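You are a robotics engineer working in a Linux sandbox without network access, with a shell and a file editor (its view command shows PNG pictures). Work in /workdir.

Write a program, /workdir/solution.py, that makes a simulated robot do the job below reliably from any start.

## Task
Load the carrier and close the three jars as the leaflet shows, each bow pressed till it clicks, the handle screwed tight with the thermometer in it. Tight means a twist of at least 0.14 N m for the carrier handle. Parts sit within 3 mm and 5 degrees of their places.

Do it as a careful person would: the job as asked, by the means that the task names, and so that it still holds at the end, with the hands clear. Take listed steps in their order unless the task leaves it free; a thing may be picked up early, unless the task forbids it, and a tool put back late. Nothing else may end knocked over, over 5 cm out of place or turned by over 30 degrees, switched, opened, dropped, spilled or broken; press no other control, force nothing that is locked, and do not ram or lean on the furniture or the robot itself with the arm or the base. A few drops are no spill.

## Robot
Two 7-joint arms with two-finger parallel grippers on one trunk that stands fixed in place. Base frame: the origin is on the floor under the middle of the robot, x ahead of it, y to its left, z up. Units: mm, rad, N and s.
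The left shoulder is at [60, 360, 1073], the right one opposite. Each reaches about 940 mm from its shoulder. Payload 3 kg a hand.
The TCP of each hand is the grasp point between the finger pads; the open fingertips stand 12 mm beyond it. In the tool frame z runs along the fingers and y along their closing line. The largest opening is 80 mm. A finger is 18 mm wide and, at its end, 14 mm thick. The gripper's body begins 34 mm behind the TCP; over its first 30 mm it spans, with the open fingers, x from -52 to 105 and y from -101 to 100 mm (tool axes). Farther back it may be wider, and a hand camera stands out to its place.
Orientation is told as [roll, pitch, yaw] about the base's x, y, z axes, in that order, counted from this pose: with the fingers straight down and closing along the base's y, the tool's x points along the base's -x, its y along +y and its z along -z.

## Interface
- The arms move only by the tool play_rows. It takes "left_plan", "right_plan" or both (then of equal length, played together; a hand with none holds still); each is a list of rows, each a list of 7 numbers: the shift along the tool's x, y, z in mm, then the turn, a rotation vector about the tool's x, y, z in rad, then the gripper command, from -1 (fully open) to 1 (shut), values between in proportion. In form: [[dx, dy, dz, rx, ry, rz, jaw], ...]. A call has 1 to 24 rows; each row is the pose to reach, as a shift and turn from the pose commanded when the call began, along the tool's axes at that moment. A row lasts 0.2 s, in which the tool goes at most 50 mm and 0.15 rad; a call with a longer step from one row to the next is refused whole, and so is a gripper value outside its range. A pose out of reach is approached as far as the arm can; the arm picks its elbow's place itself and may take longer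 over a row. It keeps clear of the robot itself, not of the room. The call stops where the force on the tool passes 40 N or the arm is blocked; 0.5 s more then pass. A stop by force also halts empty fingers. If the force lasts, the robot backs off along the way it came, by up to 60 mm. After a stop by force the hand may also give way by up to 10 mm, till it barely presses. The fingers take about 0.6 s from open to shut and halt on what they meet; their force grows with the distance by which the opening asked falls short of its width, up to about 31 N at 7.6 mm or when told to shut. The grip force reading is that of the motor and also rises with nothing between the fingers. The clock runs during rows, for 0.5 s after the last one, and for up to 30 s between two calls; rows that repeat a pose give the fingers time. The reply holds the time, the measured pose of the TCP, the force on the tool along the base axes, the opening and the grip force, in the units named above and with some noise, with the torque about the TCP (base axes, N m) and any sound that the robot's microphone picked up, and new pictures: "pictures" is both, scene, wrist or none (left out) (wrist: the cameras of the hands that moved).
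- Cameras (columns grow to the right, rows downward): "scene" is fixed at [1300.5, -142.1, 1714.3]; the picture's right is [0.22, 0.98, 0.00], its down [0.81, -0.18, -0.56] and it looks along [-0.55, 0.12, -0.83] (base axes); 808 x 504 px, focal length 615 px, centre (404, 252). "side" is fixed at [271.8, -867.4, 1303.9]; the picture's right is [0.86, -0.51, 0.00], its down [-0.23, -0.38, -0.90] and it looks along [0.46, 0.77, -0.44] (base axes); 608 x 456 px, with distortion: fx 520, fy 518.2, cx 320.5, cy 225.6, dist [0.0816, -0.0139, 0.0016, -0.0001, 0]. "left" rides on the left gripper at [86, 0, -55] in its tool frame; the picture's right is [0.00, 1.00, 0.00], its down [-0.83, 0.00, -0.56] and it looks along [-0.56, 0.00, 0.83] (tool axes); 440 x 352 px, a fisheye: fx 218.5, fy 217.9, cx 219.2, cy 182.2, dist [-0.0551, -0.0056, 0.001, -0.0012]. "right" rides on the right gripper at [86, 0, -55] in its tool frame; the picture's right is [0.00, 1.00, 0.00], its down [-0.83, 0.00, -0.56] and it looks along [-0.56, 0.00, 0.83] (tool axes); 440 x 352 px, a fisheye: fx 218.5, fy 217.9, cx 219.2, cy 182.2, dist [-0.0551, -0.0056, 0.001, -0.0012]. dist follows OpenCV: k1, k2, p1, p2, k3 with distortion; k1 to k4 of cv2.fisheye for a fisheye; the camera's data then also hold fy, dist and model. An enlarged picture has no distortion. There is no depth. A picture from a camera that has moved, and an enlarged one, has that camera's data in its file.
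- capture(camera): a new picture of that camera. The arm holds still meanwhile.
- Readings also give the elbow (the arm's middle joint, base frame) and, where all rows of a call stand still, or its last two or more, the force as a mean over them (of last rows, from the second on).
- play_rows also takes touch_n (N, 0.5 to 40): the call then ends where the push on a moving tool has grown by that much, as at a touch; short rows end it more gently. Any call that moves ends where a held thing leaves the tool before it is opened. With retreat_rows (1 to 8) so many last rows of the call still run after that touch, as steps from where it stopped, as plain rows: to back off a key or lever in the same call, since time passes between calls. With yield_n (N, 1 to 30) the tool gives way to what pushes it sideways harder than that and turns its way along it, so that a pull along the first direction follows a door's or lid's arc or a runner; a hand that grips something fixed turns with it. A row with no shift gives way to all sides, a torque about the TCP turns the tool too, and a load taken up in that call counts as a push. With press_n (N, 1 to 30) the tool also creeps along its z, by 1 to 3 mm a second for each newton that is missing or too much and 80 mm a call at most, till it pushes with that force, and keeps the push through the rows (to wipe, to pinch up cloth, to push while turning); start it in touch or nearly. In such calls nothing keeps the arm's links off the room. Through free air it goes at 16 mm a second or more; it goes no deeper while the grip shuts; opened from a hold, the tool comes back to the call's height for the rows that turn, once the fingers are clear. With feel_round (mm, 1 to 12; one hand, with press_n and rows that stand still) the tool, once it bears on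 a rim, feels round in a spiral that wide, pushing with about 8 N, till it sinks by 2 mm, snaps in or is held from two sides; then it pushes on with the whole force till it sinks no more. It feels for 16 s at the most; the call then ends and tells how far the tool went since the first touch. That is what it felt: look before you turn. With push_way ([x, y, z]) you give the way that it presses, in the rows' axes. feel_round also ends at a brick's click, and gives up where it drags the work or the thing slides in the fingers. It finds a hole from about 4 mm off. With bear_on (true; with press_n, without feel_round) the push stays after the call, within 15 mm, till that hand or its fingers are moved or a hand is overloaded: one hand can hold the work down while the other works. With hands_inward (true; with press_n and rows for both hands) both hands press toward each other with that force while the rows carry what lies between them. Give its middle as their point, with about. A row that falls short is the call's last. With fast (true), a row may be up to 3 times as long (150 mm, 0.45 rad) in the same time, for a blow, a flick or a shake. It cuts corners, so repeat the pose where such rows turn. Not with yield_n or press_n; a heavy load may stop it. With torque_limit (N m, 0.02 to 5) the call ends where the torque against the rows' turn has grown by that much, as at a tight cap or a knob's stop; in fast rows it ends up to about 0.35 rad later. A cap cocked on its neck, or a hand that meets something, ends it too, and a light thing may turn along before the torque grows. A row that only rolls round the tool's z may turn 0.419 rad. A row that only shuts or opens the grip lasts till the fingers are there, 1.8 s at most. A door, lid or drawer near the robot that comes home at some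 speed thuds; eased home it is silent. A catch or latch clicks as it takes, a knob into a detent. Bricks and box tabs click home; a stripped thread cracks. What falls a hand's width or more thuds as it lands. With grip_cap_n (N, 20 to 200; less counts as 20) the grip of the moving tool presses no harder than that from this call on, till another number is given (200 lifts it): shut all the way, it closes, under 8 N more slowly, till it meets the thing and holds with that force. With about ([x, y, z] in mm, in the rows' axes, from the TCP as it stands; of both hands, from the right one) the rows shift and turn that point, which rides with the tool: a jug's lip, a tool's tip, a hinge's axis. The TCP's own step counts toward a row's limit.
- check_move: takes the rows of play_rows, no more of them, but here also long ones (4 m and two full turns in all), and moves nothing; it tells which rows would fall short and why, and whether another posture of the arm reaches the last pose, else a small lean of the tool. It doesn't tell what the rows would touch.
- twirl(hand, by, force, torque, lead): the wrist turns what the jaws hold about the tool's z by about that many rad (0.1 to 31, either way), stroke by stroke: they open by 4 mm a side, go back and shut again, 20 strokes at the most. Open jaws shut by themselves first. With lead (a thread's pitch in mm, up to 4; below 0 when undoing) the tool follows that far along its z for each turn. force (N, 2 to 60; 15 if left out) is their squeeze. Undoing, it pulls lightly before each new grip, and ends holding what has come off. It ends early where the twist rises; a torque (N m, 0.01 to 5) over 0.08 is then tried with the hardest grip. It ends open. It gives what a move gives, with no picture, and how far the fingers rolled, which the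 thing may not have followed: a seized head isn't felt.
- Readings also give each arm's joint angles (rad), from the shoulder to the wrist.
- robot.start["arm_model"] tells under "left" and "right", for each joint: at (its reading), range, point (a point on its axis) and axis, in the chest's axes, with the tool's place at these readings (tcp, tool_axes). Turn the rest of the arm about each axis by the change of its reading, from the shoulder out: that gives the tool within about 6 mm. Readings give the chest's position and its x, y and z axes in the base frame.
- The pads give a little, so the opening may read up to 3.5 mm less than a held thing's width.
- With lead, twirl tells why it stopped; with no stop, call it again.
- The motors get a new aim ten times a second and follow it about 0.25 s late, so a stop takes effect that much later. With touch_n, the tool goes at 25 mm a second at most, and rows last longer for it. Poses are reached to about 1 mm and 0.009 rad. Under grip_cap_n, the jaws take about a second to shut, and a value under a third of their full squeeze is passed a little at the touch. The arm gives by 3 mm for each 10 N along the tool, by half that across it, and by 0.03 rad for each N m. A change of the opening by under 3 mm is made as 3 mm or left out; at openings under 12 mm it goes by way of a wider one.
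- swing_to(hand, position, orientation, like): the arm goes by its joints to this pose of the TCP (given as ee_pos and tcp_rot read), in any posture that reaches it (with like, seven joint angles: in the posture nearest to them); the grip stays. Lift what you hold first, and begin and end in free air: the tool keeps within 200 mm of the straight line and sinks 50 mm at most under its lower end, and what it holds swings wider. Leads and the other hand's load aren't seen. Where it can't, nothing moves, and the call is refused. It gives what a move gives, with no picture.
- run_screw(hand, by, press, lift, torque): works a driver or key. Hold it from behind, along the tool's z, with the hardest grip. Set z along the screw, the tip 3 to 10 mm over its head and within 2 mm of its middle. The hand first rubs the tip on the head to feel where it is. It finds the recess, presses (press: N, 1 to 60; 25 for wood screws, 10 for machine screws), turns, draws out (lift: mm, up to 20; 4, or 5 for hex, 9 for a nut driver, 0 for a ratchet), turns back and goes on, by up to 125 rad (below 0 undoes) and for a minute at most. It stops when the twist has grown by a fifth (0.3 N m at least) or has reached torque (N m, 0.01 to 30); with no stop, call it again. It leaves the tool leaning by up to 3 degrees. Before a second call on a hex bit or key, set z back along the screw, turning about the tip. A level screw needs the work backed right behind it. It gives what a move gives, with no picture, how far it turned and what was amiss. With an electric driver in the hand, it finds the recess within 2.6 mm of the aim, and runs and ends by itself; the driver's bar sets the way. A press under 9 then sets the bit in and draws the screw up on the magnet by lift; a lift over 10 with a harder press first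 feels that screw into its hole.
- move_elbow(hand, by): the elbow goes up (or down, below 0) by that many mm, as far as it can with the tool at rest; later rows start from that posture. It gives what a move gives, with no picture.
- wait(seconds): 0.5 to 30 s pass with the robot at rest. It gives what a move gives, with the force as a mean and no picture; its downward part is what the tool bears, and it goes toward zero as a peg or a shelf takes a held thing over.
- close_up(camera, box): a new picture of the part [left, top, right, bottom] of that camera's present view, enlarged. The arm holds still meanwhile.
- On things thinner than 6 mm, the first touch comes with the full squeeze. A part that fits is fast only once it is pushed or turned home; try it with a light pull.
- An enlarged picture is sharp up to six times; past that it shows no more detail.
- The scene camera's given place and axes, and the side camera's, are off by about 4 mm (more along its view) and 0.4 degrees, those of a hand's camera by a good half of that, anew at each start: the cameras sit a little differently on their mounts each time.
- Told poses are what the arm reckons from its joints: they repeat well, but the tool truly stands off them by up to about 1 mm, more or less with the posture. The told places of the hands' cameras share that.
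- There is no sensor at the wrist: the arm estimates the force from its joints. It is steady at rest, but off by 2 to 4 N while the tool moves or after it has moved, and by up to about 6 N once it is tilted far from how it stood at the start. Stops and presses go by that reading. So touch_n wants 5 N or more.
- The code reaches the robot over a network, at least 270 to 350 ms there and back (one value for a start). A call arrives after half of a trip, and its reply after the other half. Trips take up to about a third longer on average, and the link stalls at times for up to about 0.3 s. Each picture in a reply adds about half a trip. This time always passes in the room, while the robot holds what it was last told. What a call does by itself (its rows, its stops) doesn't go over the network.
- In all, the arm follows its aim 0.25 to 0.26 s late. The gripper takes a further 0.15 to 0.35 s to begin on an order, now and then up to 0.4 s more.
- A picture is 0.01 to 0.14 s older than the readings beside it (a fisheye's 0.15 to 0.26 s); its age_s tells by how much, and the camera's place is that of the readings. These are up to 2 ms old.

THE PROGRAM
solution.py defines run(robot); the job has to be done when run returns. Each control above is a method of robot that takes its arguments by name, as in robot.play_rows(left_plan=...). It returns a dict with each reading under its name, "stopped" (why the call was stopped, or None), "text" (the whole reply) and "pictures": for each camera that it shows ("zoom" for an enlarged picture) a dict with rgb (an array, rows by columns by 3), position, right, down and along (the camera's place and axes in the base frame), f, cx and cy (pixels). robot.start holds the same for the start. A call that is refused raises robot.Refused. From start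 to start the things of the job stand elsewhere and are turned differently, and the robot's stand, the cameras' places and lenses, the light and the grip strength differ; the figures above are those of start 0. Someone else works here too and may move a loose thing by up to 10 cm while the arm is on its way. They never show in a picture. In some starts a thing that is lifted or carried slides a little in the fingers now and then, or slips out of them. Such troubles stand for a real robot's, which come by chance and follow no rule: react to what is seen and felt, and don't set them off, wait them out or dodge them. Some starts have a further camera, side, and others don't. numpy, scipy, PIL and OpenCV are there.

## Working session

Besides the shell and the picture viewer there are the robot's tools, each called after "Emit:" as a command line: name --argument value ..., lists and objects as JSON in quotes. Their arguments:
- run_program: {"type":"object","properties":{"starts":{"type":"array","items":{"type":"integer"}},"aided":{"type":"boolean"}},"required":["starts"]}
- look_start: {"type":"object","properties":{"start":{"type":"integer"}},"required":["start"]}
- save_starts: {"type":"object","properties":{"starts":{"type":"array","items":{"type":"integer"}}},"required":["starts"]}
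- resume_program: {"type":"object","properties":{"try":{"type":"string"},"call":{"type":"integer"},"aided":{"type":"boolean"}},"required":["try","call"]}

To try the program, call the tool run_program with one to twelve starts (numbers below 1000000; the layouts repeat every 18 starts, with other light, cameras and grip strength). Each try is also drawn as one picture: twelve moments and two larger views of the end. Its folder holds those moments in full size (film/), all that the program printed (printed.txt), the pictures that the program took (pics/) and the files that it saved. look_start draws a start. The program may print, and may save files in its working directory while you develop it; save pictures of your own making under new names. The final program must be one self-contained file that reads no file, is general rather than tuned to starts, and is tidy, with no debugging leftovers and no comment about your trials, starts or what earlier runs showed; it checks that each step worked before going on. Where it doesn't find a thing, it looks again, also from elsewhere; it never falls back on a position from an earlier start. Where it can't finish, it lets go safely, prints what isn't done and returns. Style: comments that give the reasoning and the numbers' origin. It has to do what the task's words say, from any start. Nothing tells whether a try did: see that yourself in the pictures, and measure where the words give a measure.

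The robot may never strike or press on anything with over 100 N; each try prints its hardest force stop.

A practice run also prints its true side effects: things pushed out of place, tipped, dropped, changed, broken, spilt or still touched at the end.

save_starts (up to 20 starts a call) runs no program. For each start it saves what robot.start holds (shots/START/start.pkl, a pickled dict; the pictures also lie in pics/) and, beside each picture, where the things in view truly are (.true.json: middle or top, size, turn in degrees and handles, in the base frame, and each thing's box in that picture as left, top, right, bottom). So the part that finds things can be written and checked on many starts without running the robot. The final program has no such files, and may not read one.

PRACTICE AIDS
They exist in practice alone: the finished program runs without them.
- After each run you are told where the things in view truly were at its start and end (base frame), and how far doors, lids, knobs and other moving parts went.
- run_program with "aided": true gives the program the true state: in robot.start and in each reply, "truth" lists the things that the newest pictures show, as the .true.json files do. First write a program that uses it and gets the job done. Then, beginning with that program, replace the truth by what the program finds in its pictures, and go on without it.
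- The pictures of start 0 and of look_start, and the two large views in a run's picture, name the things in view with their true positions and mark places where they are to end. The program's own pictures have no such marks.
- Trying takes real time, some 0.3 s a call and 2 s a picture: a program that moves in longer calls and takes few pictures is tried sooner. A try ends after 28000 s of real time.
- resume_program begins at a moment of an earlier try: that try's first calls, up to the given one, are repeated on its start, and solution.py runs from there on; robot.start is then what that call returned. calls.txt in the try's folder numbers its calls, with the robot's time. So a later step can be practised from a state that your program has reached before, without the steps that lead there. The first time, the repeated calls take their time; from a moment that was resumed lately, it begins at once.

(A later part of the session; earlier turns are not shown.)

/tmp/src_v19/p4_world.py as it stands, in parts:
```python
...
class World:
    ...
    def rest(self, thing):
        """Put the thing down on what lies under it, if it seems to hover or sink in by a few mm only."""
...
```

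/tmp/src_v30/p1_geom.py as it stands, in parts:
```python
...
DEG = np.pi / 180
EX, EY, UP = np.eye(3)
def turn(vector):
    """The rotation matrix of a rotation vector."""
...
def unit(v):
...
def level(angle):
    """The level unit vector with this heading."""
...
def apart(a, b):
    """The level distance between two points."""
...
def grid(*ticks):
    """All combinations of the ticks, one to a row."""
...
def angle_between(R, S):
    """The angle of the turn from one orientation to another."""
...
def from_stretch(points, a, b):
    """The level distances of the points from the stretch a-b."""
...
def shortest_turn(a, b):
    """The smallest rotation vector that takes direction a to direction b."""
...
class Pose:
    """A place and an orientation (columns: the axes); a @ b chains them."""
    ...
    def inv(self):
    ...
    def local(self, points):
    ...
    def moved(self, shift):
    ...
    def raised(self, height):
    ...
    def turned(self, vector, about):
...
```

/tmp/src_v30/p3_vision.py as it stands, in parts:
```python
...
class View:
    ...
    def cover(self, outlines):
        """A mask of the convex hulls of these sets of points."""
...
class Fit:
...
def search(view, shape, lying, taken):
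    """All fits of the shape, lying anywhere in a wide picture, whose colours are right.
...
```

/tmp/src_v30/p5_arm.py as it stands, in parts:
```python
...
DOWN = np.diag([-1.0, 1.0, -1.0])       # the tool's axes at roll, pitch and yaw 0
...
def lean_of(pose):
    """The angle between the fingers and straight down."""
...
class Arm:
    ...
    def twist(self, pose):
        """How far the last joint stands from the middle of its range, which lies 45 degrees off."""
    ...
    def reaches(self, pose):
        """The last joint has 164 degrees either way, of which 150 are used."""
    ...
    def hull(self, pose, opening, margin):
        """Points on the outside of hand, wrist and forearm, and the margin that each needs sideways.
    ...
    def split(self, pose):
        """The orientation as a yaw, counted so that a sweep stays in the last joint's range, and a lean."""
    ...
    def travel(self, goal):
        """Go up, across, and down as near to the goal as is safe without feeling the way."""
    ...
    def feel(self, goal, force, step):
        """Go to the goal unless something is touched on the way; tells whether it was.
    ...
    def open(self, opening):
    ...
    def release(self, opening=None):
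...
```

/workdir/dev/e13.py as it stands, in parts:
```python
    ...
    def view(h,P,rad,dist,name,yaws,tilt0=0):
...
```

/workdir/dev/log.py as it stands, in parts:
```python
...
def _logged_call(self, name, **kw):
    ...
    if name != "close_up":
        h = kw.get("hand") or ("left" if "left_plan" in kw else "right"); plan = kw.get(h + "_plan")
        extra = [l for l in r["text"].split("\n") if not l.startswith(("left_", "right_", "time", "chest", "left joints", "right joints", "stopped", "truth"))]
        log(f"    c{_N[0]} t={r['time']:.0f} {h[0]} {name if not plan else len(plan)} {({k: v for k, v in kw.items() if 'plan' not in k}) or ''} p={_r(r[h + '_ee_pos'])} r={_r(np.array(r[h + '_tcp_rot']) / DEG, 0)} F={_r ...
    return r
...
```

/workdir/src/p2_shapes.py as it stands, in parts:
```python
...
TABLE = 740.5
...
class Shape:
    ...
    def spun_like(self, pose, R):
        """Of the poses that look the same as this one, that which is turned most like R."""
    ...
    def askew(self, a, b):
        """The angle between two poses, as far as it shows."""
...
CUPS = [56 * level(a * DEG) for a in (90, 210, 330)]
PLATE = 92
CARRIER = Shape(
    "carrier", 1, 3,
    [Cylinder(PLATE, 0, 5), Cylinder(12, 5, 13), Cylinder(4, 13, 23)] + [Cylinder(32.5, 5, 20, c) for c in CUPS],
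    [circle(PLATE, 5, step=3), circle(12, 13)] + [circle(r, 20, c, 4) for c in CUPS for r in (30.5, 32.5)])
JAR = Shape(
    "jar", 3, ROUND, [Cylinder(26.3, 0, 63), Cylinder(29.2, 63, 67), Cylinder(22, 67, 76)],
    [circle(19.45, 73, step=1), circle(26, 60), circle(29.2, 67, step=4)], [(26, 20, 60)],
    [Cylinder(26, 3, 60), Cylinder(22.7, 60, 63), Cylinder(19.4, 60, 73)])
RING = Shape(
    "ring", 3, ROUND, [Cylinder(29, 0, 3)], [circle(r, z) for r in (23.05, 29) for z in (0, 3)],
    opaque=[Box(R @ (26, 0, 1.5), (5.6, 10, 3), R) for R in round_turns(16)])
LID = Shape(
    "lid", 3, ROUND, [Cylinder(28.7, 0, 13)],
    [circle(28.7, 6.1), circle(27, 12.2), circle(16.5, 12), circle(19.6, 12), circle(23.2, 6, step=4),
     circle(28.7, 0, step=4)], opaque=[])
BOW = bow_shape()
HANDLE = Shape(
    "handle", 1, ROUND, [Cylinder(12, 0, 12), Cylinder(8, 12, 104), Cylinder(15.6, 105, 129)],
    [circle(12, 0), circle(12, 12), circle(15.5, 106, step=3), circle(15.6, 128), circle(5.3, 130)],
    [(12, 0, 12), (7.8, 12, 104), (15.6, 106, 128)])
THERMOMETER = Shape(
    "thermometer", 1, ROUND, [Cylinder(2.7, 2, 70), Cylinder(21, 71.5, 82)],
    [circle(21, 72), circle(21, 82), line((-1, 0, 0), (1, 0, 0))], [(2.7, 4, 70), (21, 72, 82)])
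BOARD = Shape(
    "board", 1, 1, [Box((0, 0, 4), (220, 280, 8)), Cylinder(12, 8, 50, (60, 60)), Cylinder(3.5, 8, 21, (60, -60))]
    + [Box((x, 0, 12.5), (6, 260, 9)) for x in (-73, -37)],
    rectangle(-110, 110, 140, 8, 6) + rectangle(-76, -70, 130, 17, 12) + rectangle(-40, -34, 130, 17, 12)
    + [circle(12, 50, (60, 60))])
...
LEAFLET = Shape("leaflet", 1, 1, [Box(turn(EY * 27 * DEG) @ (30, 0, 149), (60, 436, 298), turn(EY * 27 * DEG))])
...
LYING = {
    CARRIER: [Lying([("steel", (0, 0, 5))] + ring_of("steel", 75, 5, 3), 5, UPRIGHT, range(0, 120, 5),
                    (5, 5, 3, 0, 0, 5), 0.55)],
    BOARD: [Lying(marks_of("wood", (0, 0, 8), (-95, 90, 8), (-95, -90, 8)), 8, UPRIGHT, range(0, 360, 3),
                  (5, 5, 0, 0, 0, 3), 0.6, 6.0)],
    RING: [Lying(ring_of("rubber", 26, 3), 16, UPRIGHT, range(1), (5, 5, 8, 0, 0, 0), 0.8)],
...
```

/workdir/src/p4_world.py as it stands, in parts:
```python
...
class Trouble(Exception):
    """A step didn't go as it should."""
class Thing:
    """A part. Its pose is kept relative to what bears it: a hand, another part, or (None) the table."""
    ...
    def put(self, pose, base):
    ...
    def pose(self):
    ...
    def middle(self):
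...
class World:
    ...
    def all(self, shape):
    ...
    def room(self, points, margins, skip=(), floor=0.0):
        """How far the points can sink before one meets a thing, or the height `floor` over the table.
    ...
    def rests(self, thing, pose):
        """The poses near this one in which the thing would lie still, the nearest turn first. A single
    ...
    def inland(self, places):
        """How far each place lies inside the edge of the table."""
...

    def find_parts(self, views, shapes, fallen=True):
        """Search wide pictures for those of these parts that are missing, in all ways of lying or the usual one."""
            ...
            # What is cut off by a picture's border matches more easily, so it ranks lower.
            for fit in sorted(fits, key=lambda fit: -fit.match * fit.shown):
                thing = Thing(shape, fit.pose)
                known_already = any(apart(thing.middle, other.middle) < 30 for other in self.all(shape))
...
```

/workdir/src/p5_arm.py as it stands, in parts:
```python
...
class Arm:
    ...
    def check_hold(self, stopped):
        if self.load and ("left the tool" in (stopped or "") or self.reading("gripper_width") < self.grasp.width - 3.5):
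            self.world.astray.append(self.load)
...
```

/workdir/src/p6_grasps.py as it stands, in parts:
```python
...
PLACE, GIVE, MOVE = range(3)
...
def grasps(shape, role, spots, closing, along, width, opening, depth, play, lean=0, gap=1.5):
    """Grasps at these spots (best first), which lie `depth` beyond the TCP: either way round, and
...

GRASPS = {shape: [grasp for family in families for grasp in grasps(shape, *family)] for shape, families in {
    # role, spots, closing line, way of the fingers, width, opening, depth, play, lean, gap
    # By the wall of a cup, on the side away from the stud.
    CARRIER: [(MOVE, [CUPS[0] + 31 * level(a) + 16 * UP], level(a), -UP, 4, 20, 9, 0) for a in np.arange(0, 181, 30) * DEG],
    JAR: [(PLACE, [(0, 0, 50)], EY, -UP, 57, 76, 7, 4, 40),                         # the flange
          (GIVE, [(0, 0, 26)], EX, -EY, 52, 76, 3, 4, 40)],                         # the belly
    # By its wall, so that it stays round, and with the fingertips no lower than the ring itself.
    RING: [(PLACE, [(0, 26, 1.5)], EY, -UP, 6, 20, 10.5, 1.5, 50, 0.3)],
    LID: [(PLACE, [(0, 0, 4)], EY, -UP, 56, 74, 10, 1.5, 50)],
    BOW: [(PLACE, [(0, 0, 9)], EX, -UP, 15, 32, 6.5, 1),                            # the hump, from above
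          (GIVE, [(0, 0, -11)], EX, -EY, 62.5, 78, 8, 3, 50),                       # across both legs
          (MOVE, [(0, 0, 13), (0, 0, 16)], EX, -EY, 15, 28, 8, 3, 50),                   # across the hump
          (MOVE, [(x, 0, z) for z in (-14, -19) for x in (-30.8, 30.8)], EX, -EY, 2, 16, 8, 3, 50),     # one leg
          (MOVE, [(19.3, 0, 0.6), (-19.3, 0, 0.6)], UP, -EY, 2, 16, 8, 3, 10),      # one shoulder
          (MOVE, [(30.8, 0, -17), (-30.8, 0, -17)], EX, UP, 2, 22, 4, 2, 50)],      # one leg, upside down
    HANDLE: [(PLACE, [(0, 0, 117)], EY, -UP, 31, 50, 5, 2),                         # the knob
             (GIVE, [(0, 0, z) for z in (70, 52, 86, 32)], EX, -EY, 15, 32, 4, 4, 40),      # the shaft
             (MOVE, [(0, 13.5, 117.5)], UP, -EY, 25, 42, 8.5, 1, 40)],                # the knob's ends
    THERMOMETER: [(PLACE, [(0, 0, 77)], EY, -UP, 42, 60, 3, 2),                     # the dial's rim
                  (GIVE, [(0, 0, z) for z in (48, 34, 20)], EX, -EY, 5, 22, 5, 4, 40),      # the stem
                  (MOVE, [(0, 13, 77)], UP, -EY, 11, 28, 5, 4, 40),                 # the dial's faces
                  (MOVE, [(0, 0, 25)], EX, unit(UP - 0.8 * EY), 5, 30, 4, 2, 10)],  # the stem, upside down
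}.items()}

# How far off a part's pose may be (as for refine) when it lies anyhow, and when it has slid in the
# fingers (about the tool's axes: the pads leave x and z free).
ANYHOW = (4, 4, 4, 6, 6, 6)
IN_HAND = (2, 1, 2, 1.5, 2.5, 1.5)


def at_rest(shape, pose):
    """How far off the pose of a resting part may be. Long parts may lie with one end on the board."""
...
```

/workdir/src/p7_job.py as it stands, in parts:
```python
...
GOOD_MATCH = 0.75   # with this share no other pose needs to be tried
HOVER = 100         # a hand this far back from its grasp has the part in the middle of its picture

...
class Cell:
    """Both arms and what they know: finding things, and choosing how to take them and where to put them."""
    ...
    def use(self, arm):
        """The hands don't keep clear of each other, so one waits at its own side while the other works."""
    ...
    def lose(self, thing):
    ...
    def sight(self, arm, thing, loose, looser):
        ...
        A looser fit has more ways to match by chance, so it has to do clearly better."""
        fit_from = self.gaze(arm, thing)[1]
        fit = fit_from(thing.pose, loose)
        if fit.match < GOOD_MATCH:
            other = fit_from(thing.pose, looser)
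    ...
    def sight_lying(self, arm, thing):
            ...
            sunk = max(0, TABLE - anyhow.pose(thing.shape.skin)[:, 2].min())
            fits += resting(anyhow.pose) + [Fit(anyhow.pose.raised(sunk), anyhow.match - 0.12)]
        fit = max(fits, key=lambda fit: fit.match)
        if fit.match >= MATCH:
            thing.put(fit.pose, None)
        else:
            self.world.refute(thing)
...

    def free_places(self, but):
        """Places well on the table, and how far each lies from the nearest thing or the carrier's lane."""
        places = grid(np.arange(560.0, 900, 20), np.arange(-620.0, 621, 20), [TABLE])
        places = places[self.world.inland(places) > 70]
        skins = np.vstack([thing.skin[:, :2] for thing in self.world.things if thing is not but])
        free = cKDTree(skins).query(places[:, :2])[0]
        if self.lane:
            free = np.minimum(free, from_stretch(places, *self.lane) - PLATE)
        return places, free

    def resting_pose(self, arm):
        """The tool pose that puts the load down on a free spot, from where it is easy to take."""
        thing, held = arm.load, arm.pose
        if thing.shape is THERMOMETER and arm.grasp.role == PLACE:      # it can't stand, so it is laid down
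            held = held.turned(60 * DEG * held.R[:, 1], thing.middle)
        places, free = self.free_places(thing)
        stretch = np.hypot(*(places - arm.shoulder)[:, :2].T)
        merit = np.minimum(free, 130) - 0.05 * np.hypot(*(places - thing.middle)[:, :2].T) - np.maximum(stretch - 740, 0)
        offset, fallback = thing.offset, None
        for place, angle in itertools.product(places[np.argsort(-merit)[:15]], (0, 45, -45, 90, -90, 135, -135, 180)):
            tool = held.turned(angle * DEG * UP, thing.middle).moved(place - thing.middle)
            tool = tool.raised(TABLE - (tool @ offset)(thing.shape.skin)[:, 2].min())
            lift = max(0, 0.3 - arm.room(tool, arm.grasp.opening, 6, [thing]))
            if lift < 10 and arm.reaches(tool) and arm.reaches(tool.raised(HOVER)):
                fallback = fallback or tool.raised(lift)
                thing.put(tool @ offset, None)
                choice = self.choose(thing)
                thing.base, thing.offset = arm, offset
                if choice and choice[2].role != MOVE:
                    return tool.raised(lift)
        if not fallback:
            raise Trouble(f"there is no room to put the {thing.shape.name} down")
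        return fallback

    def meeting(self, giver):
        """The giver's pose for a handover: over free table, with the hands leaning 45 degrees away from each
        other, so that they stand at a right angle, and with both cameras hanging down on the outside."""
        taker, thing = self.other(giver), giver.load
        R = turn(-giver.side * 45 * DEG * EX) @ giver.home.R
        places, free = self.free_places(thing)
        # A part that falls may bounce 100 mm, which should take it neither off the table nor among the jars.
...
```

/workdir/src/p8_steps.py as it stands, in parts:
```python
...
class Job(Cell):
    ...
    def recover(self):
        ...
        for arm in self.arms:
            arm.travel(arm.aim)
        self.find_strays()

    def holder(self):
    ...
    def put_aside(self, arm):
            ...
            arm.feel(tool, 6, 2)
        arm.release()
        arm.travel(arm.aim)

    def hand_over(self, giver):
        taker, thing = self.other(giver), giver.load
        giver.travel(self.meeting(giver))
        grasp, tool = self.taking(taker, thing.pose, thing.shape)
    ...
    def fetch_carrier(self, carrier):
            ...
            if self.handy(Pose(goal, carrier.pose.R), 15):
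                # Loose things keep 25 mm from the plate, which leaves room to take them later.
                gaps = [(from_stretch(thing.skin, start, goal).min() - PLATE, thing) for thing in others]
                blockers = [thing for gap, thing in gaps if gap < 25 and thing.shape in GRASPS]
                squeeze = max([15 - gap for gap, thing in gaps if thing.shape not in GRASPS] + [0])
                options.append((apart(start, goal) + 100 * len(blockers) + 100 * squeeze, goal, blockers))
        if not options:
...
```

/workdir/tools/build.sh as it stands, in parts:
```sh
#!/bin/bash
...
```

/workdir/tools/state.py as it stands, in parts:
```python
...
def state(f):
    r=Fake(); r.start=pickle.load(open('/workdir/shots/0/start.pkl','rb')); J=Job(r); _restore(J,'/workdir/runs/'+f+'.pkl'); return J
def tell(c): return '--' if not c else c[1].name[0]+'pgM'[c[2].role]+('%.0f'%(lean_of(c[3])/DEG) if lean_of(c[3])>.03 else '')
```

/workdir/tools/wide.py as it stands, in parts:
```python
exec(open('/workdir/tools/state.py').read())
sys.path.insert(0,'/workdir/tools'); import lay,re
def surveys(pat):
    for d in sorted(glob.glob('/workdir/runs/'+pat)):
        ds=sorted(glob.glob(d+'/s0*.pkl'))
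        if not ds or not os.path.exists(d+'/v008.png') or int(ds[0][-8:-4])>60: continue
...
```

```bash
cd /workdir && cat > /tmp/e.py <<'EOF'
import sys; sys.path.insert(0,'/workdir/tools')
from ed import *
between('p4','    def find_parts(','            for fit in sorted(fits','''    def sightings(self, views, shape, ways, but=None):
        """Where the pictures seem to show such a part, lying in one of these ways and not known yet; the best first.
        What is cut off by a picture's border matches more easily, so it ranks lower."""
        known = [thing.pose(skin) for thing in self.things if thing.shape is not BOARD and thing is not but
                 for skin in thing.shape.skins]
        fits = [fit for lying in ways for view in views
                for fit in search(view, shape, lying, view.cover(known)) if fit.match >= lying.match]
        return sorted(fits, key=lambda fit: -fit.match * fit.shown)

    def find_parts(self, views, shapes, fallen=True):
        """Search wide pictures for those of these parts that are missing."""
        for shape in filter(self.lacks, shapes):
''')
sub('p4','''            for fit in sorted(fits, key=lambda fit: -fit.match * fit.shown):
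''','''            for fit in self.sightings(views, shape, LYING[shape] if fallen else LYING[shape][:1]):
''')
sub('p7','''        fit_from = self.gaze(arm, thing)[1]

        def resting(pose):''','''        view, fit_from = self.gaze(arm, thing)

        def resting(pose):''',
'''            fits += resting(anyhow.pose) + [Fit(anyhow.pose.raised(sunk), anyhow.match - 0.12)]
''','''            fits += resting(anyhow.pose) + [Fit(anyhow.pose.raised(sunk), anyhow.match - 0.12)]
            # From above, a bow on its feet looks like one on its hump; from here it doesn't.
            for rival in self.world.sightings([view], thing.shape, LYING[thing.shape], thing)[:2]:
                fits += resting(rival.pose)
''')
between('p7','    def free_places(','    def meeting(','''    def free_places(self, but):
        """Places well on the table, and how far each lies from the nearest thing or the carrier's lane."""
        places = grid(np.arange(560.0, 900, 20), np.arange(-680.0, 681, 20), [TABLE])
        places = places[self.world.inland(places) > 70]
        skins = np.vstack([thing.skin[:, :2] for thing in self.world.things if thing is not but])
        free = cKDTree(skins).query(places[:, :2])[0]
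        if self.lane:
            free = np.minimum(free, from_stretch(places, *self.lane) - LANE)
        return places, free

    def laying(self, arm):
        """The hand's pose, turned till its load lies in the nearest way that isn't upside down. The hand leans
        with its palm level and its camera up, by 50 degrees at most; a load that needs more topples the rest."""
        thing, held = arm.load, arm.pose
        ups = [(thing.pose @ spin).R @ lying.rests[-1][2] for spin in thing.shape.spins
               for lying in LYING[thing.shape] if lying.rests[-1][2, 2] > -0.5]
        tool = min((held.turned(shortest_turn(up, UP), thing.middle) for up in ups if up[2] > -0.5),
                   key=lambda tool: angle_between(tool.R, held.R) + 0.5 * lean_of(tool) + abs(tool.R[2, 1]) - 0.1 * tool.R[2, 0])
        return tool.turned(max(0, lean_of(tool) - 50 * DEG) * unit(shortest_turn(tool.R[:, 2], -UP)), thing.middle)

    def resting_pose(self, arm):
        """The tool pose that puts the load down on a free spot, from where it is easy to take."""
        thing, held = arm.load, self.laying(arm)
        places, free = self.free_places(thing)
        stretch = np.hypot(*(places - arm.shoulder)[:, :2].T)
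        merit = np.minimum(free, 130) - 0.05 * np.hypot(*(places - thing.middle)[:, :2].T) - np.maximum(stretch - 740, 0)
        places = [places[i] for i in np.argsort(-merit) if free[i] > thing.shape.radius]
        offset, found = thing.offset, []
        for place, angle in itertools.product(places, (0, 45, -45, 90, -90, 135, -135, 180)):
            tool = held.turned(angle * DEG * UP, thing.middle).moved(place - thing.middle)
            tool = tool.raised(TABLE - (tool @ offset)(thing.shape.skin)[:, 2].min())
            if arm.reaches(tool) and arm.reaches(tool.raised(HOVER)):
                lift = max(0, 0.3 - arm.room(tool, arm.grasp.opening, 6, [thing]))
                if lift < 10:
                    found.append(tool.raised(lift))
                    thing.put(tool @ offset, None)
                    choice = self.choose(thing)
                    easy = not self.world.rests(thing, thing.pose) or choice and choice[2].role != MOVE
                    thing.base, thing.offset = arm, offset
                    if easy or len(found) == 60:
                        return found[-1 if easy else 0]
        if not found:
            raise Trouble(f"there is no room to put the {thing.shape.name} down")
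        return found[0]

''')
sub('p7','''HOVER = 100  ''','''LANE = PLATE + 25   # loose things keep so far from the carrier's middle, which leaves room to take them later
HOVER = 100  ''')
sub('p8','''                # Loose things keep 25 mm from the plate, which leaves room to take them later.
                gaps = [(from_stretch(thing.skin, start, goal).min() - PLATE, thing) for thing in others]
                blockers = [thing for gap, thing in gaps if gap < 25 and thing.shape in GRASPS]
                squeeze = max([15 - gap for gap, thing in gaps if thing.shape not in GRASPS] + [0])
''','''                gaps = [(from_stretch(thing.skin, start, goal).min(), thing) for thing in others]
                blockers = [thing for gap, thing in gaps if gap < LANE and thing.shape in GRASPS]
                squeeze = max([PLATE + 15 - gap for gap, thing in gaps if thing.shape not in GRASPS] + [0])
''',
'''        arm.travel(arm.aim)
        tool = self.resting_pose(arm)
''','''        arm.travel(arm.aim)
        thing, tool = arm.load, self.resting_pose(arm)
''',
'''        arm.release()
        arm.travel(arm.aim)

    def hand_over''','''        arm.release()
        arm.travel(arm.aim)
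        if not self.world.rests(thing, thing.pose):
            self.lose(thing)

    def hand_over''')
EOF
python /tmp/e.py && tools/build.sh && sed -n 65,70p src/p1_geom.py && cat tools/lay.py | head -30 && grep -n "def truth_pose" -A22 tools/fit.py && cat > /tmp/t.py <<'EOF'
exec(open('/workdir/tools/wide.py').read())
import pickle
rows=[]
for s in range(18):
    T=[truth_pose(t) for t in lay.things(s)]; T=[Thing(k,g) for k,g in T if k]
    c=[t for t in T if t.shape is CARRIER][0]; L=[t for t in T if t.shape in (JAR,LID,BOW)]
    P=np.array([t.middle for t in L]); r=np.hypot(P[:,0]-60,P[:,1]-360); rr=np.hypot(P[:,0]-60,P[:,1]+360)
    gap=min(cKDTree(a.skin[:,:2]).query(b.skin[:,:2])[0].min() for a in L for b in T if a is not b)
    H=[t for t in T if t.shape in (HANDLE,THERMOMETER)]
    print(s,'car',np.round(c.middle[:2]),'x %.0f..%.0f'%(P[:,0].min(),P[:,0].max()),'dy %.0f..%.0f'%(P[:,1].min()-c.middle[1],P[:,1].max()-c.middle[1]),'r',np.round(np.sort(np.minimum(r,rr))[-3:]),'gap %.0f'%gap,[round(np.hypot(t.middle[0]-60,t.middle[1]+360)) for t in H])
EOF
python /tmp/t.py
```

```text
1787 solution.py
def shortest_turn(a, b):
    """The smallest rotation vector that takes direction a to direction b."""
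    axis = np.cross(a, b)
    return unit(axis) * np.arctan2(np.linalg.norm(axis), a @ b)


import json,glob,numpy as np
def things(s):
    T=[]
    for f in glob.glob(f'/workdir/shots/{s}/pics/*.true.json'):
        for t in json.load(open(f))['things']:
            if not any(u['name']==t['name'] and u['centre']==t['centre'] for u in T): T.append(t)
    return T
if __name__=='__main__':
    SH={'L':np.array([60,360.]),'R':np.array([60,-360.])}
    for s in range(18):
        T=things(s); out=[]
        c=[t for t in T if t['name']=='jar carrier'][0]
        for n,k in (('small jar','J'),('glass lid','L'),('spring','B'),('rubber','R'),('carrier handle','H'),('dial','T')):
            out.append(k+':'+','.join('%d%s'%min((np.linalg.norm(np.array(t['centre'][:2])-SH[h]),h) for h in SH) for t in T if t['name'].startswith(n)))
        lf=[t for t in T if 'leaf' in t['name']]
        print(s,c['centre'][:2],' '.join(out),[(t['centre'],t['size'],t['yaw'],t['tilt']) for t in lf],set(t['name'] for t in T)-{'jar carrier','small jar of apricots','rubber ring','glass lid','dial thermometer','spring bow','carrier handle','draining board','leaflet'})
97
   100
   0.70 z[ 0. -0. -1.] -> 0.83 [854. 475. 760.] any 0.88 [854. 475. 759.] [ 0.  0. -1.]
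   0.52 z[0. 0. 1.] -> 0.27 [851. 472. 760.] any 0.58 [854. 473. 753.] [-0.21 -0.02  0.98]
98
   100
   0.65 z[ 0.  0. -1.] -> 0.82 [854. 475. 760.] any 0.87 [854. 475. 759.] [ 0.  0. -1.]
   0.36 z[-0.  0.  1.] -> 0.27 [851. 472. 760.] any 0.57 [854. 472. 753.] [-0.21 -0.02  0.98]
   0.21 z[-0.2  0.4 -0.9] -> 0.12 [853. 466. 761.] any 0.36 [853. 470. 764.] [-0.06  0.46 -0.89]
99
   100
   0.78 z[ 0.  -0.5 -0.9] -> 0.37 [853. 478. 761.] any 0.47 [851. 472. 763.] [ 0.27 -0.43 -0.86]
   0.73 z[-0.  0.  1.] -> 0.28 [851. 478. 760.] any 0.62 [854. 473. 752.] [-0.21 -0.02  0.98]
   0.71 z[-0. -0.  1.] -> 0.21 [850. 487. 760.] any 0.45 [852. 492. 760.] [-0.2   0.    0.98]
103
   104
   0.81 z[ 0.1 -0.5 -0.9] -> 0.34 [850. 491. 758.] any 0.44 [849. 486. 763.] [ 0.27 -0.43 -0.86]
   0.79 z[-0.1  0.5 -0.9] -> 0.38 [851. 487. 758.] any 0.43 [848. 492. 763.] [ 0.11  0.41 -0.9 ]
   0.67 z[-0. -0.  1.] -> 0.28 [848. 486. 760.] any 0.55 [849. 495. 753.] [-0.2  -0.05  0.98]
105
   106
   0.81 z[-0.1  0.5 -0.9] -> 0.38 [851. 487. 758.] any 0.44 [848. 492. 762.] [ 0.09  0.46 -0.88]
   0.78 z[ 0.1 -0.5 -0.9] -> 0.35 [850. 490. 757.] any 0.45 [849. 485. 763.] [ 0.26 -0.33 -0.91]
   0.75 z[0. 0. 1.] -> 0.30 [848. 486. 760.] any 0.66 [851. 488. 753.] [-0.21 -0.03  0.98]
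105
   107
   0.81 z[-0.1  0.5 -0.9] -> 0.10 [847. 490. 760.] any 0.62 [849. 492. 760.] [-0.08  0.26 -0.96]
   0.78 z[ 0.1 -0.5 -0.9] -> 0.09 [852. 479. 763.] any 0.15 [852. 479. 763.] [ 0.17 -0.58 -0.8 ]
   0.75 z[0. 0. 1.] -> 0.10 [858. 497. 761.] any 0.11 [852. 495. 764.] [ 0.03 -0.04  1.  ]
```

```bash
cd /workdir && grep -l "def truth_pose" tools/*.py; grep -h "def truth_pose" -A16 tools/*.py | head -24; head -12 tools/fit.py; cat > /tmp/t.py <<'EOF'
exec(open('/workdir/tools/wide.py').read())
import pickle
rows=[]
for s in range(18):
    T=[truth_pose(t) for t in lay.things(s)]; T=[Thing(k,g) for k,g in T if k]
    c=[t for t in T if t.shape is CARRIER][0]; L=[t for t in T if t.shape in (JAR,LID,BOW)]
    P=np.array([t.middle for t in L]); r=np.hypot(P[:,0]-60,P[:,1]-360); rr=np.hypot(P[:,0]-60,P[:,1]+360)
    gap=min(cKDTree(a.skin[:,:2]).query(b.skin[:,:2])[0].min() for a in L for b in T if a is not b)
    H=[t for t in T if t.shape in (HANDLE,THERMOMETER)]
    print(s,'car',np.round(c.middle[:2]),'x %.0f..%.0f'%(P[:,0].min(),P[:,0].max()),'dy %.0f..%.0f'%(P[:,1].min()-c.middle[1],P[:,1].max()-c.middle[1]),'r',np.round(np.sort(np.minimum(r,rr))[-3:]),'gap %.0f'%gap,[round(np.hypot(t.middle[0]-60,t.middle[1]+360)) for t in H])
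EOF
python /tmp/t.py
```

```text
tools/vis.py
def truth_pose(t):
    n=t['name'].split()[-1]; c=np.array(t['centre'],float); c0=np.array([c[0],c[1],t['foot_top_z'][0]])
    d=level((t['yaw']-90)*DEG)*np.sin(t['tilt']*DEG)+UP*np.cos(t['tilt']*DEG)
    if n=='bow':
        if t['tilt']<45: return BOW,Pose(c+4.7*UP,rz(t['yaw']))
        return BOW,Pose(c+4.7*d,np.column_stack([np.cross(UP,d),UP,d]))
    if n in('handle','thermometer'):
        return {'handle':HANDLE,'thermometer':THERMOMETER}[n],Pose(c-d*t['size'][2]/2,turn(shortest_turn(UP,d)))
    sh={'carrier':CARRIER,'apricots':JAR,'ring':RING,'lid':LID,'board':BOARD}.get(n)
    return sh,Pose(c0,rz(t['yaw']))
exec(open('/workdir/tools/vis.py').read())
import pickle
SH={s.name:s for s in (CARRIER,JAR,RING,LID,BOW,HANDLE,THERMOMETER,BOARD,LEAFLET)}
def recs(n):
    out=[]
    with open(n+'.pkl','rb') as f:
        while True:
            try: r=pickle.load(f)
            except EOFError: break
            r['guess']=Pose(*r['guess']); r['fit']=Pose(*r['fit']); r['shape']=SH[r['shape']]
            sc=[]
            for p,kind,q,half in r['screens']:
0 car [787. -53.] x 589..858 dy 139..489 r [733. 760. 837.] gap 40 [708, 823]
1 car [777.  34.] x 571..918 dy 10..464 r [744. 790. 858.] gap 47 [836, 598]
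2 car [ 739. -105.] x 587..827 dy -34..438 r [724. 779. 785.] gap 33 [778, 815]
3 car [746.  38.] x 578..950 dy -23..382 r [740. 781. 891.] gap 32 [594, 780]
4 car [776.  34.] x 563..807 dy -3..476 r [726. 747. 751.] gap 36 [702, 665]
5 car [763.  49.] x 576..884 dy 115..442 r [735. 763. 827.] gap 41 [712, 540]
6 car [ 752. -140.] x 568..918 dy 12..442 r [744. 853. 867.] gap 26 [657, 565]
7 car [781.  24.] x 594..877 dy -18..434 r [742. 766. 827.] gap 37 [537, 722]
8 car [750.  57.] x 590..923 dy 109..461 r [785. 799. 863.] gap 35 [708, 856]
9 car [ 787. -167.] x 594..900 dy 11..491 r [703. 800. 864.] gap 43 [802, 598]
10 car [772.  41.] x 576..853 dy -78..470 r [670. 751. 794.] gap 41 [792, 521]
11 car [750.   0.] x 585..910 dy -72..424 r [705. 742. 850.] gap 39 [814, 734]
12 car [774. -49.] x 591..937 dy -114..485 r [815. 868. 877.] gap 34 [512, 780]
13 car [759.  43.] x 584..919 dy 113..481 r [767. 801. 859.] gap 32 [665, 551]
14 car [628. -94.] x 583..860 dy -9..483 r [805. 805. 823.] gap 28 [553, 619]
15 car [795. -73.] x 595..860 dy -88..498 r [732. 743. 842.] gap 35 [540, 675]
16 car [800. -69.] x 584..878 dy -10..474 r [752. 813. 828.] gap 32 [750, 751]
17 car [789. -76.] x 571..864 dy -43..527 r [750. 793. 832.] gap 29 [872, 596]
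```

```bash
cd /workdir && cat > tools/sim.py <<'EOF'
# planner-only simulator: python tools/sim.py FIRST LAST [moves] [drops] ; env V=1 verbose, C=1 collision check
import os; os.environ['OMP_NUM_THREADS']=os.environ['OPENBLAS_NUM_THREADS']='1'
exec(open('/workdir/tools/wide.py').read())
import io, contextlib, traceback
V=os.environ.get('V'); CHECK=os.environ.get('C')
START=pickle.load(open('/workdir/shots/0/start.pkl','rb'))
BASE={}
for d in sorted(glob.glob('/workdir/runs/0[23]*_start*')):
    ds=sorted(glob.glob(d+'/s0*.pkl'))
    if ds and int(ds[0][-8:-4])<45: BASE[int(d.split('start')[1])%18]=ds[0]
def gap(a,b): return cKDTree(a.skin[:,:2]).query(b.skin[:,:2])[0].min() if apart(a.middle,b.middle)<a.shape.radius+b.shape.radius+60 else 99
class Sim:
    class Refused(Exception): pass
    def __init__(s,seed,moves,drops):
        s.rng=r=np.random.default_rng(seed); s.start=dict(START); s.notes=[]; s.calls=0
        d=pickle.load(open(BASE[sorted(BASE)[seed%len(BASE)]],'rb')); s.W=W=World(); W.top=d['top']
        T=[Thing(SH[n],Pose(*o)) for n,_,o in d['things']]; W.things=[t for t in T if t.shape not in (JAR,LID,BOW)]
        s.car=c=W.all(CARRIER)[0]; c.put(c.pose.turned(r.uniform(0,7)*UP,c.pose.p),None)
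        for t in T:
            if t.shape in (JAR,LID,BOW):
                for k in range(9999):
                    p=np.array([r.uniform(570,950),c.middle[1]+r.uniform(-110,500),0])
                    if min(np.hypot(p[0]-60,p[1]-360),np.hypot(p[0]-60,p[1]+360))>r.uniform(840,895): continue
                    t.put(t.pose.turned(r.uniform(0,7)*UP,t.middle).moved((p-t.middle)*(1,1,0)),None)
                    if all(gap(t,o)>28 for o in W.things) and apart(t.middle,c.middle)>PLATE: break
                W.things.append(t)
            elif t.shape in (HANDLE,THERMOMETER) and r.random()<.6: s.land(t,t.middle,120,usual=True,clear=25)
        s.moves=set(r.integers(0,18,moves)); s.drops=set(r.integers(0,18,drops)); s.picks=0; s.fall=None
        s.pose={}; s.width={'left':80,'right':80}; s.held={}
    def land(s,t,at,spread,usual=False,clear=1,lo=0):
        r=s.rng; W=s.W; board=W.all(BOARD)[0]
        for k in range(999):
            ly=LYING[t.shape][0 if usual or r.random()<.6 else r.integers(len(LYING[t.shape]))]
            R=turn(r.uniform(0,7)*UP)@ly.rests[-1 if r.random()<.5 or t.shape is THERMOMETER else 0]
            p=at*(1,1,0)+level(r.uniform(0,7))*r.uniform(lo,spread+k/5)+900*UP
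            t.put(Pose(p-R@t.shape.middle,R),None)
            t.put(t.pose.raised(-W.room(t.skin,np.zeros(len(t.skin)),[t])),None); low=t.skin[:,2].min()-TABLE
            if W.inland(t.middle[None])[0]>25 and (low<1 or low<(18 if t.shape is RING else 9) and np.abs(board.pose.local(t.middle)[:2]/(110,140)).max()<1 or 4<low<6 and apart(t.middle,s.car.middle)<85) and (clear<2 or all(gap(t,o)>clear for o in W.things if o is not t and (o is not board or low<1))): return
    def true(s,t,pose=None):
        p=(pose or t.pose)(t.shape.middle); return min(s.W.all(t.shape),key=lambda o:np.linalg.norm(o.middle-p))
    def reply(s,**k):
        s.calls+=1; R=dict(stopped=None,text='snap'); R.update(k)
        for h,P in s.pose.items():
            R[h+'_ee_pos']=P.p; R[h+'_tcp_rot']=Rotation.from_matrix(P.R@DOWN).as_euler('xyz'); R[h+'_gripper_width']=s.width[h]; R[h+'_joint angles']=[0]*7
        return R
    def play_rows(s,**k):
        h='left' if 'left_plan' in k else 'right'; arm=s.J.arms[h=='right']; P0=arm.aim; last=P0
        for i,row in enumerate(k[h+'_plan']):
            P=P0@Pose(row[:3],turn(np.array(row[3:6])))
            if np.linalg.norm(P.p-last.p)>50 or angle_between(P.R,last.R)>.15: s.note('long row')
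            if arm.stretch(P)>722: s.note('stretch %.0f'%arm.stretch(P))
            if abs(arm.twist(P))>165*DEG or abs(arm.twist(P)-arm.twist(last))>1: s.note('twist')
            last=s.pose[h]=P; t=s.held.get(h)
            if t: t[0].put(P@t[1],None)
            if CHECK and 'touch_n' not in k:
                a=s.W.room(*arm.hull(P,round(s.width[h]),0),[x[0] for x in s.held.values()]+[s.true(arm.load) if arm.load else s.last])
                if a<-1: s.note('hand hits %.0f at %s'%(a,np.round(P.p)))
            if t and s.fall is not None and len(s.held)==1 and t[0].shape is not CARRIER:
                s.fall-=1
                if s.fall<0 and t[0].skin[:,2].min()>TABLE+25:
                    s.fall=None; del s.held[h]; s.width[h]=0; s.land(t[0],t[0].middle,30 if t[0].shape in (LID,RING) else 100)
                    s.note('drop %s %s z%s'%(t[0].shape.name,np.round(t[0].middle),np.round(t[0].pose.R[2,2],1)),1); return s.reply(stopped='left the tool')
        o=(1-row[6])*40
        if o>0:
            s.width[h]=o; t=s.held.pop(h,None)
            if t and not any(x[0] is t[0] for x in s.held.values()):
                t=t[0]
                if t.shape is not CARRIER and apart(t.middle,s.car.middle)<70:
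                    seat=min((x for x in s.J.seats if x.shape is t.shape),key=lambda x:apart(s.car.pose(x.pose.p),t.middle)); t.put(t.shape.spun_like(s.car.pose@seat.pose,t.pose.R),s.car)
                else:
                    rest=s.W.rests(t,t.pose)
                    if rest: t.put(rest[0],None)
                    else: s.note('topple',1); s.land(t,t.middle,25,usual=True)
        return s.reply()
    def note(s,x,ok=0):
        if V: print('   !',x,file=sys.stderr)
        x=x if ok else 'BAD '+x
        if not any(n[:12]==x[:12] for n in s.notes) or ok: s.notes.append(x)
    last=None
S=None
def _gaze(self,arm,thing):
    def fit(pose,loose):
        t=S.true(thing,pose); P=thing.shape.spun_like(t.pose,pose.R)
        return Fit(P,.9,1) if np.linalg.norm(t.middle-pose(thing.shape.middle))<12 and thing.shape.askew(P,pose)<.3 else Fit(pose,.1,1)
    return None,fit
Cell.gaze=_gaze; Arm.snap=lambda self,box:Fake(); Cell.calibrate=lambda self,arm:[self.use(arm).travel(self.lookout(arm,self.the(CARRIER).middle,y*arm.side)) for y in (0,-90,-180)]
Fake.camera=Pose()
def _furn(self,views): self.top=S.W.top; self.things=[t for t in self.things if t.shape is not LEAFLET]+[Thing(LEAFLET,t.pose) for t in S.W.all(LEAFLET)]
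World.find_furniture=_furn
World.sightings=lambda self,views,shape,ways,but=None:[] if but else [Fit(t.pose,.9,1) for t in S.W.all(shape)]
_grip=Arm.grip
def grip(self,thing,grasp):
    t=S.true(thing); S.last=t; S.width[self.name]=grasp.width; _grip(self,thing,grasp); S.held[self.name]=(t,self.pose.inv()@t.pose)
Arm.grip=grip
_co=Job.centre_on
def co(self,arm,thing):
    n=S.picks; S.picks+=1; t=S.true(thing); S.last=t
    if V: print('pick',arm.name,thing.shape.name,np.round(thing.middle),'lean %.0f'%(lean_of(arm.aim)/DEG),file=sys.stderr)
    if n in S.moves and thing.shape is not CARRIER and not t.base:
        S.land(t,t.middle,100,usual=True,clear=12,lo=50); S.note('move %s %s'%(t.shape.name,np.round(t.middle)),1)
    if n in S.drops: S.fall=int(S.rng.choice([2,3,3,4,4,6,10,14]))
    _co(self,arm,thing)
Job.centre_on=co
Job.insert=lambda self,arm,tool,entry:arm.feel(tool,6,2)
Job.tighten=lambda self,arm,grasp:True
Sim.twirl=lambda s,**k:s.reply(stopped='twist')
def one(seed,moves,drops):
    global S
    S=Sim(seed,moves,drops); J=S.J=Job(S); S.pose={a.name:a.pose for a in J.arms}; out=io.StringIO(); t0=time.time()
    with contextlib.redirect_stdout(sys.stdout if V else out):
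        try: J.run(); res='ok'
        except Trouble as t: res='FAIL'
        except Exception: res='CRASH '+traceback.format_exc()[-300:]
    said=list(dict.fromkeys(l[7:] for l in out.getvalue().split('\n') if l and 'slipped' not in l and 'between' not in l))
    print(seed,res,S.calls,'picks',S.picks,'%.0fs'%(time.time()-t0),S.notes,said,flush=True); return J
if __name__=='__main__' and len(sys.argv)>2:
    a=[int(x) for x in sys.argv[1:]]+[0,0]
    for seed in range(a[0],a[1]+1): one(seed,a[2],a[3])
EOF
(timeout 280 python tools/sim.py 0 5 &  timeout 280 python tools/sim.py 6 11 1 1; wait) 2>&1 | cut -c1-330
```

```text
0 FAIL 306 picks 20 6s [] ["the bow doesn't sit right"]
6 FAIL 322 picks 22 6s ['move lid [750. 215. 747.]', 'drop lid [765. 224. 747.] z1.0'] ["the bow doesn't sit right"]
7 FAIL 307 picks 21 5s ['move jar [715. 271. 778.]', 'drop lid [847. 300. 747.] z1.0'] ["the bow doesn't sit right"]
1 FAIL 316 picks 21 6s [] ["the bow doesn't sit right"]
2 FAIL 300 picks 19 7s [] ['there is no way to take the thermometer']
3 FAIL 231 picks 15 6s [] ['there is no way to take the handle']
4 ok 296 picks 18 5s [] []
5 FAIL 196 picks 13 4s [] ['there is no way to take the bow']
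8 FAIL 266 picks 18 29s ['move lid [ 671. -615.  747.]', 'drop bow [693.  95. 751.] z0.0'] ["the bow doesn't sit right", 'there is no way to take the bow']
9 ok 329 picks 21 7s ['move jar [859. 179. 778.]', 'drop lid [ 579. -187.  747.] z1.0'] []
10 ok 335 picks 22 6s ['drop ring [ 777. -186.  759.] z1.0', 'move ring [ 712. -150.  759.]'] []
11 ok 296 picks 19 5s ['drop jar [736. 488. 778.] z1.0', 'move lid [552. 338. 747.]'] []
```

```bash
cd /workdir && V=1 python tools/sim.py 0 0 2>&1 | tail -22 | cut -c1-200; cat > /tmp/t.py <<'EOF'
import sys; sys.argv=sys.argv[:1]
exec(open('/workdir/tools/sim.py').read())
for seed in (2,3,5):
    J=one(seed,0,0)
    print([(t.shape.name,np.round(t.middle).tolist(),np.round(t.pose.R[:,2],1).tolist()) for t in J.world.things if not t.base])
EOF
python /tmp/t.py
```

```text
pick right ring [ 754. -252.  759.] lean 0
pick right ring [ 844. -253.  759.] lean 0
pick left lid [646. 412. 747.] lean 0
pick right lid [ 660. -560.  747.] lean 0
pick left lid [604. 191. 747.] lean 0
pick left bow [809. 403. 746.] lean 0
pick right bow [ 658. -115.  824.] lean 0
pick right bow [ 658. -115.  824.] lean 0
pick right bow [ 658. -115.  824.] lean 0
pick right bow [ 658. -115.  824.] lean 0
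pick right bow [ 658. -115.  824.] lean 0
pick right bow [ 658. -115.  824.] lean 0
pick right bow [ 658. -115.  824.] lean 0
again: the bow doesn't sit right
again: the bow doesn't sit right
again: the bow doesn't sit right
again: the bow doesn't sit right
again: the bow doesn't sit right
again: the bow doesn't sit right
again: the bow doesn't sit right
again: the bow doesn't sit right
0 FAIL 306 picks 20 6s [] []
2 FAIL 300 picks 19 7s [] ['there is no way to take the thermometer']
[('carrier', [670.0, -10.0, 752.0], [0.0, 0.0, 1.0]), ('leaflet', [1039.0, -69.0, 860.0], [0.0, 0.0, 1.0]), ('board', [718.0, -328.0, 765.0], [-0.0, 0.0, 1.0]), ('thermometer', [913.0, -543.0, 753.0], [-1.0, 0.0, 0.3])]
3 FAIL 231 picks 15 5s [] ['there is no way to take the handle']
[('carrier', [690.0, 40.0, 752.0], [0.0, 0.0, 1.0]), ('leaflet', [1019.0, -10.0, 860.0], [0.0, 0.0, 1.0]), ('board', [718.0, -258.0, 765.0], [0.0, -0.0, 1.0]), ('handle', [955.0, -386.0, 755.0], [-1.0, -0.2, 0.0]), ('thermometer', [651.0, -418.0, 753.0], [0.3, 0.9, 0.3])]
5 FAIL 196 picks 13 5s [] ['there is no way to take the bow']
[('carrier', [670.0, 30.0, 752.0], [0.0, 0.0, 1.0]), ('leaflet', [1066.0, 63.0, 860.0], [0.0, 0.0, 1.0]), ('board', [756.0, -202.0, 765.0], [-0.0, -0.0, 1.0]), ('handle', [607.0, -426.0, 755.0], [0.8, 0.6, 0.0]), ('bow', [921.0, 141.0, 746.0], [0.3, 1.0, 0.0]), ('thermometer', [811.0, -411.0, 753.0], [1.0, -0.0, 0.3])]
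```

```bash
cd /workdir && python - <<'EOF'
import sys; sys.path.insert(0,'/workdir/tools')
from ed import *
sub('/workdir/tools/sim.py','''key=lambda x:apart(s.car.pose(x.pose.p),t.middle)); t.put(t.shape.spun_like(s.car.pose@seat.pose,t.pose.R),s.car)''',
'''key=lambda x:apart(C(x.pose.p),t.middle)); t.put(t.shape.spun_like(C@seat.pose,t.pose.R),s.car)''',
'''                t=t[0]
''','''                t=t[0]; C=s.J.world.all(CARRIER)[0].pose
''',
'''            elif t.shape in (HANDLE,THERMOMETER) and r.random()<.6: s.land(t,t.middle,120,usual=True,clear=25)
''','''            elif t.shape in (HANDLE,THERMOMETER) and r.random()<.6:
                at=t.middle
                while s.land(t,at,120,usual=True,clear=25) or np.hypot(t.middle[0]-60,t.middle[1]+360)>885: pass
''')
EOF
cat > tools/reach.py <<'EOF'
exec(open('/workdir/tools/state.py').read())
J=state('030_start19/s0378'); J.world.things=[]
for sh in (JAR,LID,RING,BOW,HANDLE,THERMOMETER):
    for k,ly in enumerate(LYING[sh]):
      for R0 in ly.rests[-1:] if sh is THERMOMETER else ly.rests:
        row=[]
        for h in (range(0,360,20) if len(ly.headings)>1 else [0]):
            R=turn(h*DEG*UP)@R0; lo,hi=600,1000
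            while hi-lo>3:
                r=(lo+hi)/2; t=Thing(sh,Pose(np.array([60+r,360,0])-R@sh.middle,R)); t.put(t.pose.raised(TABLE-t.skin[:,2].min()),None); J.world.things=[t]
                if J.choose(t): lo=r
                else: hi=r
            row.append(int(lo))
        print(sh.name,k,*row,flush=True)
print({s.name:len(g) for s,g in GRASPS.items()})
EOF
python tools/reach.py
```

```text
jar 0 895
jar 1 840 857 881 892 900 900 898 884 857 840 851 887 826 904 904 903 887 851
lid 0 881
ring 0 885
bow 0 821 850 862 870 887 900 901 884 850 821 845 848 860 876 876 881 871 845
bow 1 795 823 862 885 896 896 885 862 823 795 823 862 885 896 896 885 862 823
bow 2 825 853 871 881 900 903 907 892 853 825 853 871 881 900 903 907 892 853
bow 2 665 743 821 865 890 898 892 882 862 856 862 882 892 898 890 865 821 743
handle 0 906 884 851 875 885 915 903 871 870 906 920 921 893 887 887 893 906 907
handle 1 903
thermometer 0 901 890 875 865 875 892 884 870 884 901 907 890 848 821 821 834 868 887
thermometer 1 901
{'carrier': 14, 'jar': 29, 'ring': 22, 'lid': 22, 'bow': 168, 'handle': 79, 'thermometer': 68}
```

```bash
cd /workdir && cat > /tmp/e.py <<'EOF'
import sys; sys.path.insert(0,'/workdir/tools')
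from ed import *
between('p6','GRASPS = {','# How far off a part','''GRASPS = {shape: [grasp for family in families for grasp in grasps(shape, *family)] for shape, families in {
    # role, spots, closing line, way of the fingers, width, opening, depth, play, lean, gap
    # By the wall of a cup, on the side away from the stud.
    CARRIER: [(MOVE, [CUPS[0] + 31 * level(a) + 16 * UP], level(a), -UP, 4, 20, 9, 0) for a in np.arange(0, 181, 30) * DEG],
    JAR: [(PLACE, [(0, 0, 50)], EY, -UP, 57, 76, 7, 4, 50),                             # the flange
          (GIVE, [(0, 0, 26)], EX, -EY, 52, 76, 3, 4, 50)],                             # the belly
    # By its wall, so that it stays round, and with the fingertips no lower than the ring itself.
    RING: [(PLACE, [(0, 26, 1.5)], EY, -UP, 6, 20, 10.5, 1.5, 50, 0.3)],
    LID: [(PLACE, [(0, 0, 4)], EY, -UP, 56, 74, 10, 1.5, 50)],
    BOW: [(PLACE, [(0, 0, 9)], EX, -UP, 15, 32, 6.5, 1, 50),                            # the hump, from above
          (GIVE, [(0, 0, -11)], EX, -EY, 62.5, 78, 8, 3, 50),                           # across both legs
          (MOVE, [(0, 0, 13), (0, 0, 16)], EX, -EY, 15, 28, 8, 3, 50),                  # across the hump
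          (MOVE, both(30.8, -14) + both(30.8, -19), EX, -EY, 2, 16, 8, 3, 50),          # one leg
          (MOVE, both(30, -11.3) + both(34, -11.3), UP, -EY, 26, 40, 8, 3, 50),         # one leg, lengthwise
          (MOVE, both(19.3, 0.6), UP, -EY, 2, 16, 8, 3, 10),                            # one shoulder
          (MOVE, both(22, 1), EY, -UP, 12, 28, 5, 2, 50),                               # one shoulder, from above
          (MOVE, both(30.8, -17), EX, UP, 2, 22, 4, 2, 50),                             # one leg, upside down
          (MOVE, both(30.8, -17), EY, UP, 12, 28, 4, 2, 50)],                           # the same by its edges
    HANDLE: [(PLACE, [(0, 0, 117)], EY, -UP, 31, 50, 5, 2),                             # the knob
             (GIVE, on_axis(70, 52, 86, 32), EX, -EY, 15, 32, 4, 4, 50),                # the shaft
             (MOVE, on_axis(117), EX, -EY, 31, 48, 4, 4, 50),                           # the knob, from the side
             (MOVE, on_axis(6), EX, -EY, 24, 40, 6, 2, 50),                             # the foot
             (MOVE, [(0, 13.5, 117.5)], UP, -EY, 25, 42, 8.5, 1, 50)],                  # the knob's ends
    THERMOMETER: [(PLACE, on_axis(77), EY, -UP, 42, 60, 3, 2),                          # the dial's rim
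                  (GIVE, on_axis(48, 34, 20), EX, -EY, 5, 22, 5, 4, 40),                # the stem
                  (MOVE, on_axis(77), EX, -EY, 42, 60, 4, 4, 60),                       # the rim, from the side
                  (MOVE, [(0, 13, 77)], UP, -EY, 11, 28, 5, 4, 50),                     # the dial's faces
                  (MOVE, on_axis(25), EX, unit(UP - 0.8 * EY), 5, 30, 4, 2, 10)],       # the stem, upside down
}.items()}

''')
sub('p6','''GRASPS = {shape''','''def both(x, z):
    return [(x, 0, z), (-x, 0, z)]


def on_axis(*heights):
    return [(0, 0, z) for z in heights]


GRASPS = {shape''','(PLACE, [(0, 0, 50)]','(PLACE, on_axis(50)','(GIVE, [(0, 0, 26)]','(GIVE, on_axis(26)')
EOF
python /tmp/e.py && tools/build.sh && python tools/reach.py
```

```text
1801 solution.py
jar 0 900
jar 1 840 857 885 892 900 900 900 885 857 840 857 887 887 904 904 903 887 857
lid 0 881
ring 0 885
bow 0 915 912 892 870 887 900 901 884 881 915 907 882 860 876 876 881 871 876
bow 1 912 909 892 885 896 896 885 871 890 912 909 892 885 896 896 885 871 890
bow 2 921 918 898 881 900 903 907 892 900 921 918 898 881 900 903 907 892 900
bow 2 881 875 860 865 890 898 892 882 896 918 915 895 892 898 890 865 860 875
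handle 0 906 884 867 896 912 942 925 885 870 906 920 921 903 918 937 923 906 907
handle 1 915
thermometer 0 901 890 875 865 875 892 884 870 884 901 907 892 898 901 921 915 892 887
thermometer 1 901
{'carrier': 14, 'jar': 35, 'ring': 22, 'lid': 22, 'bow': 322, 'handle': 130, 'thermometer': 96}
```

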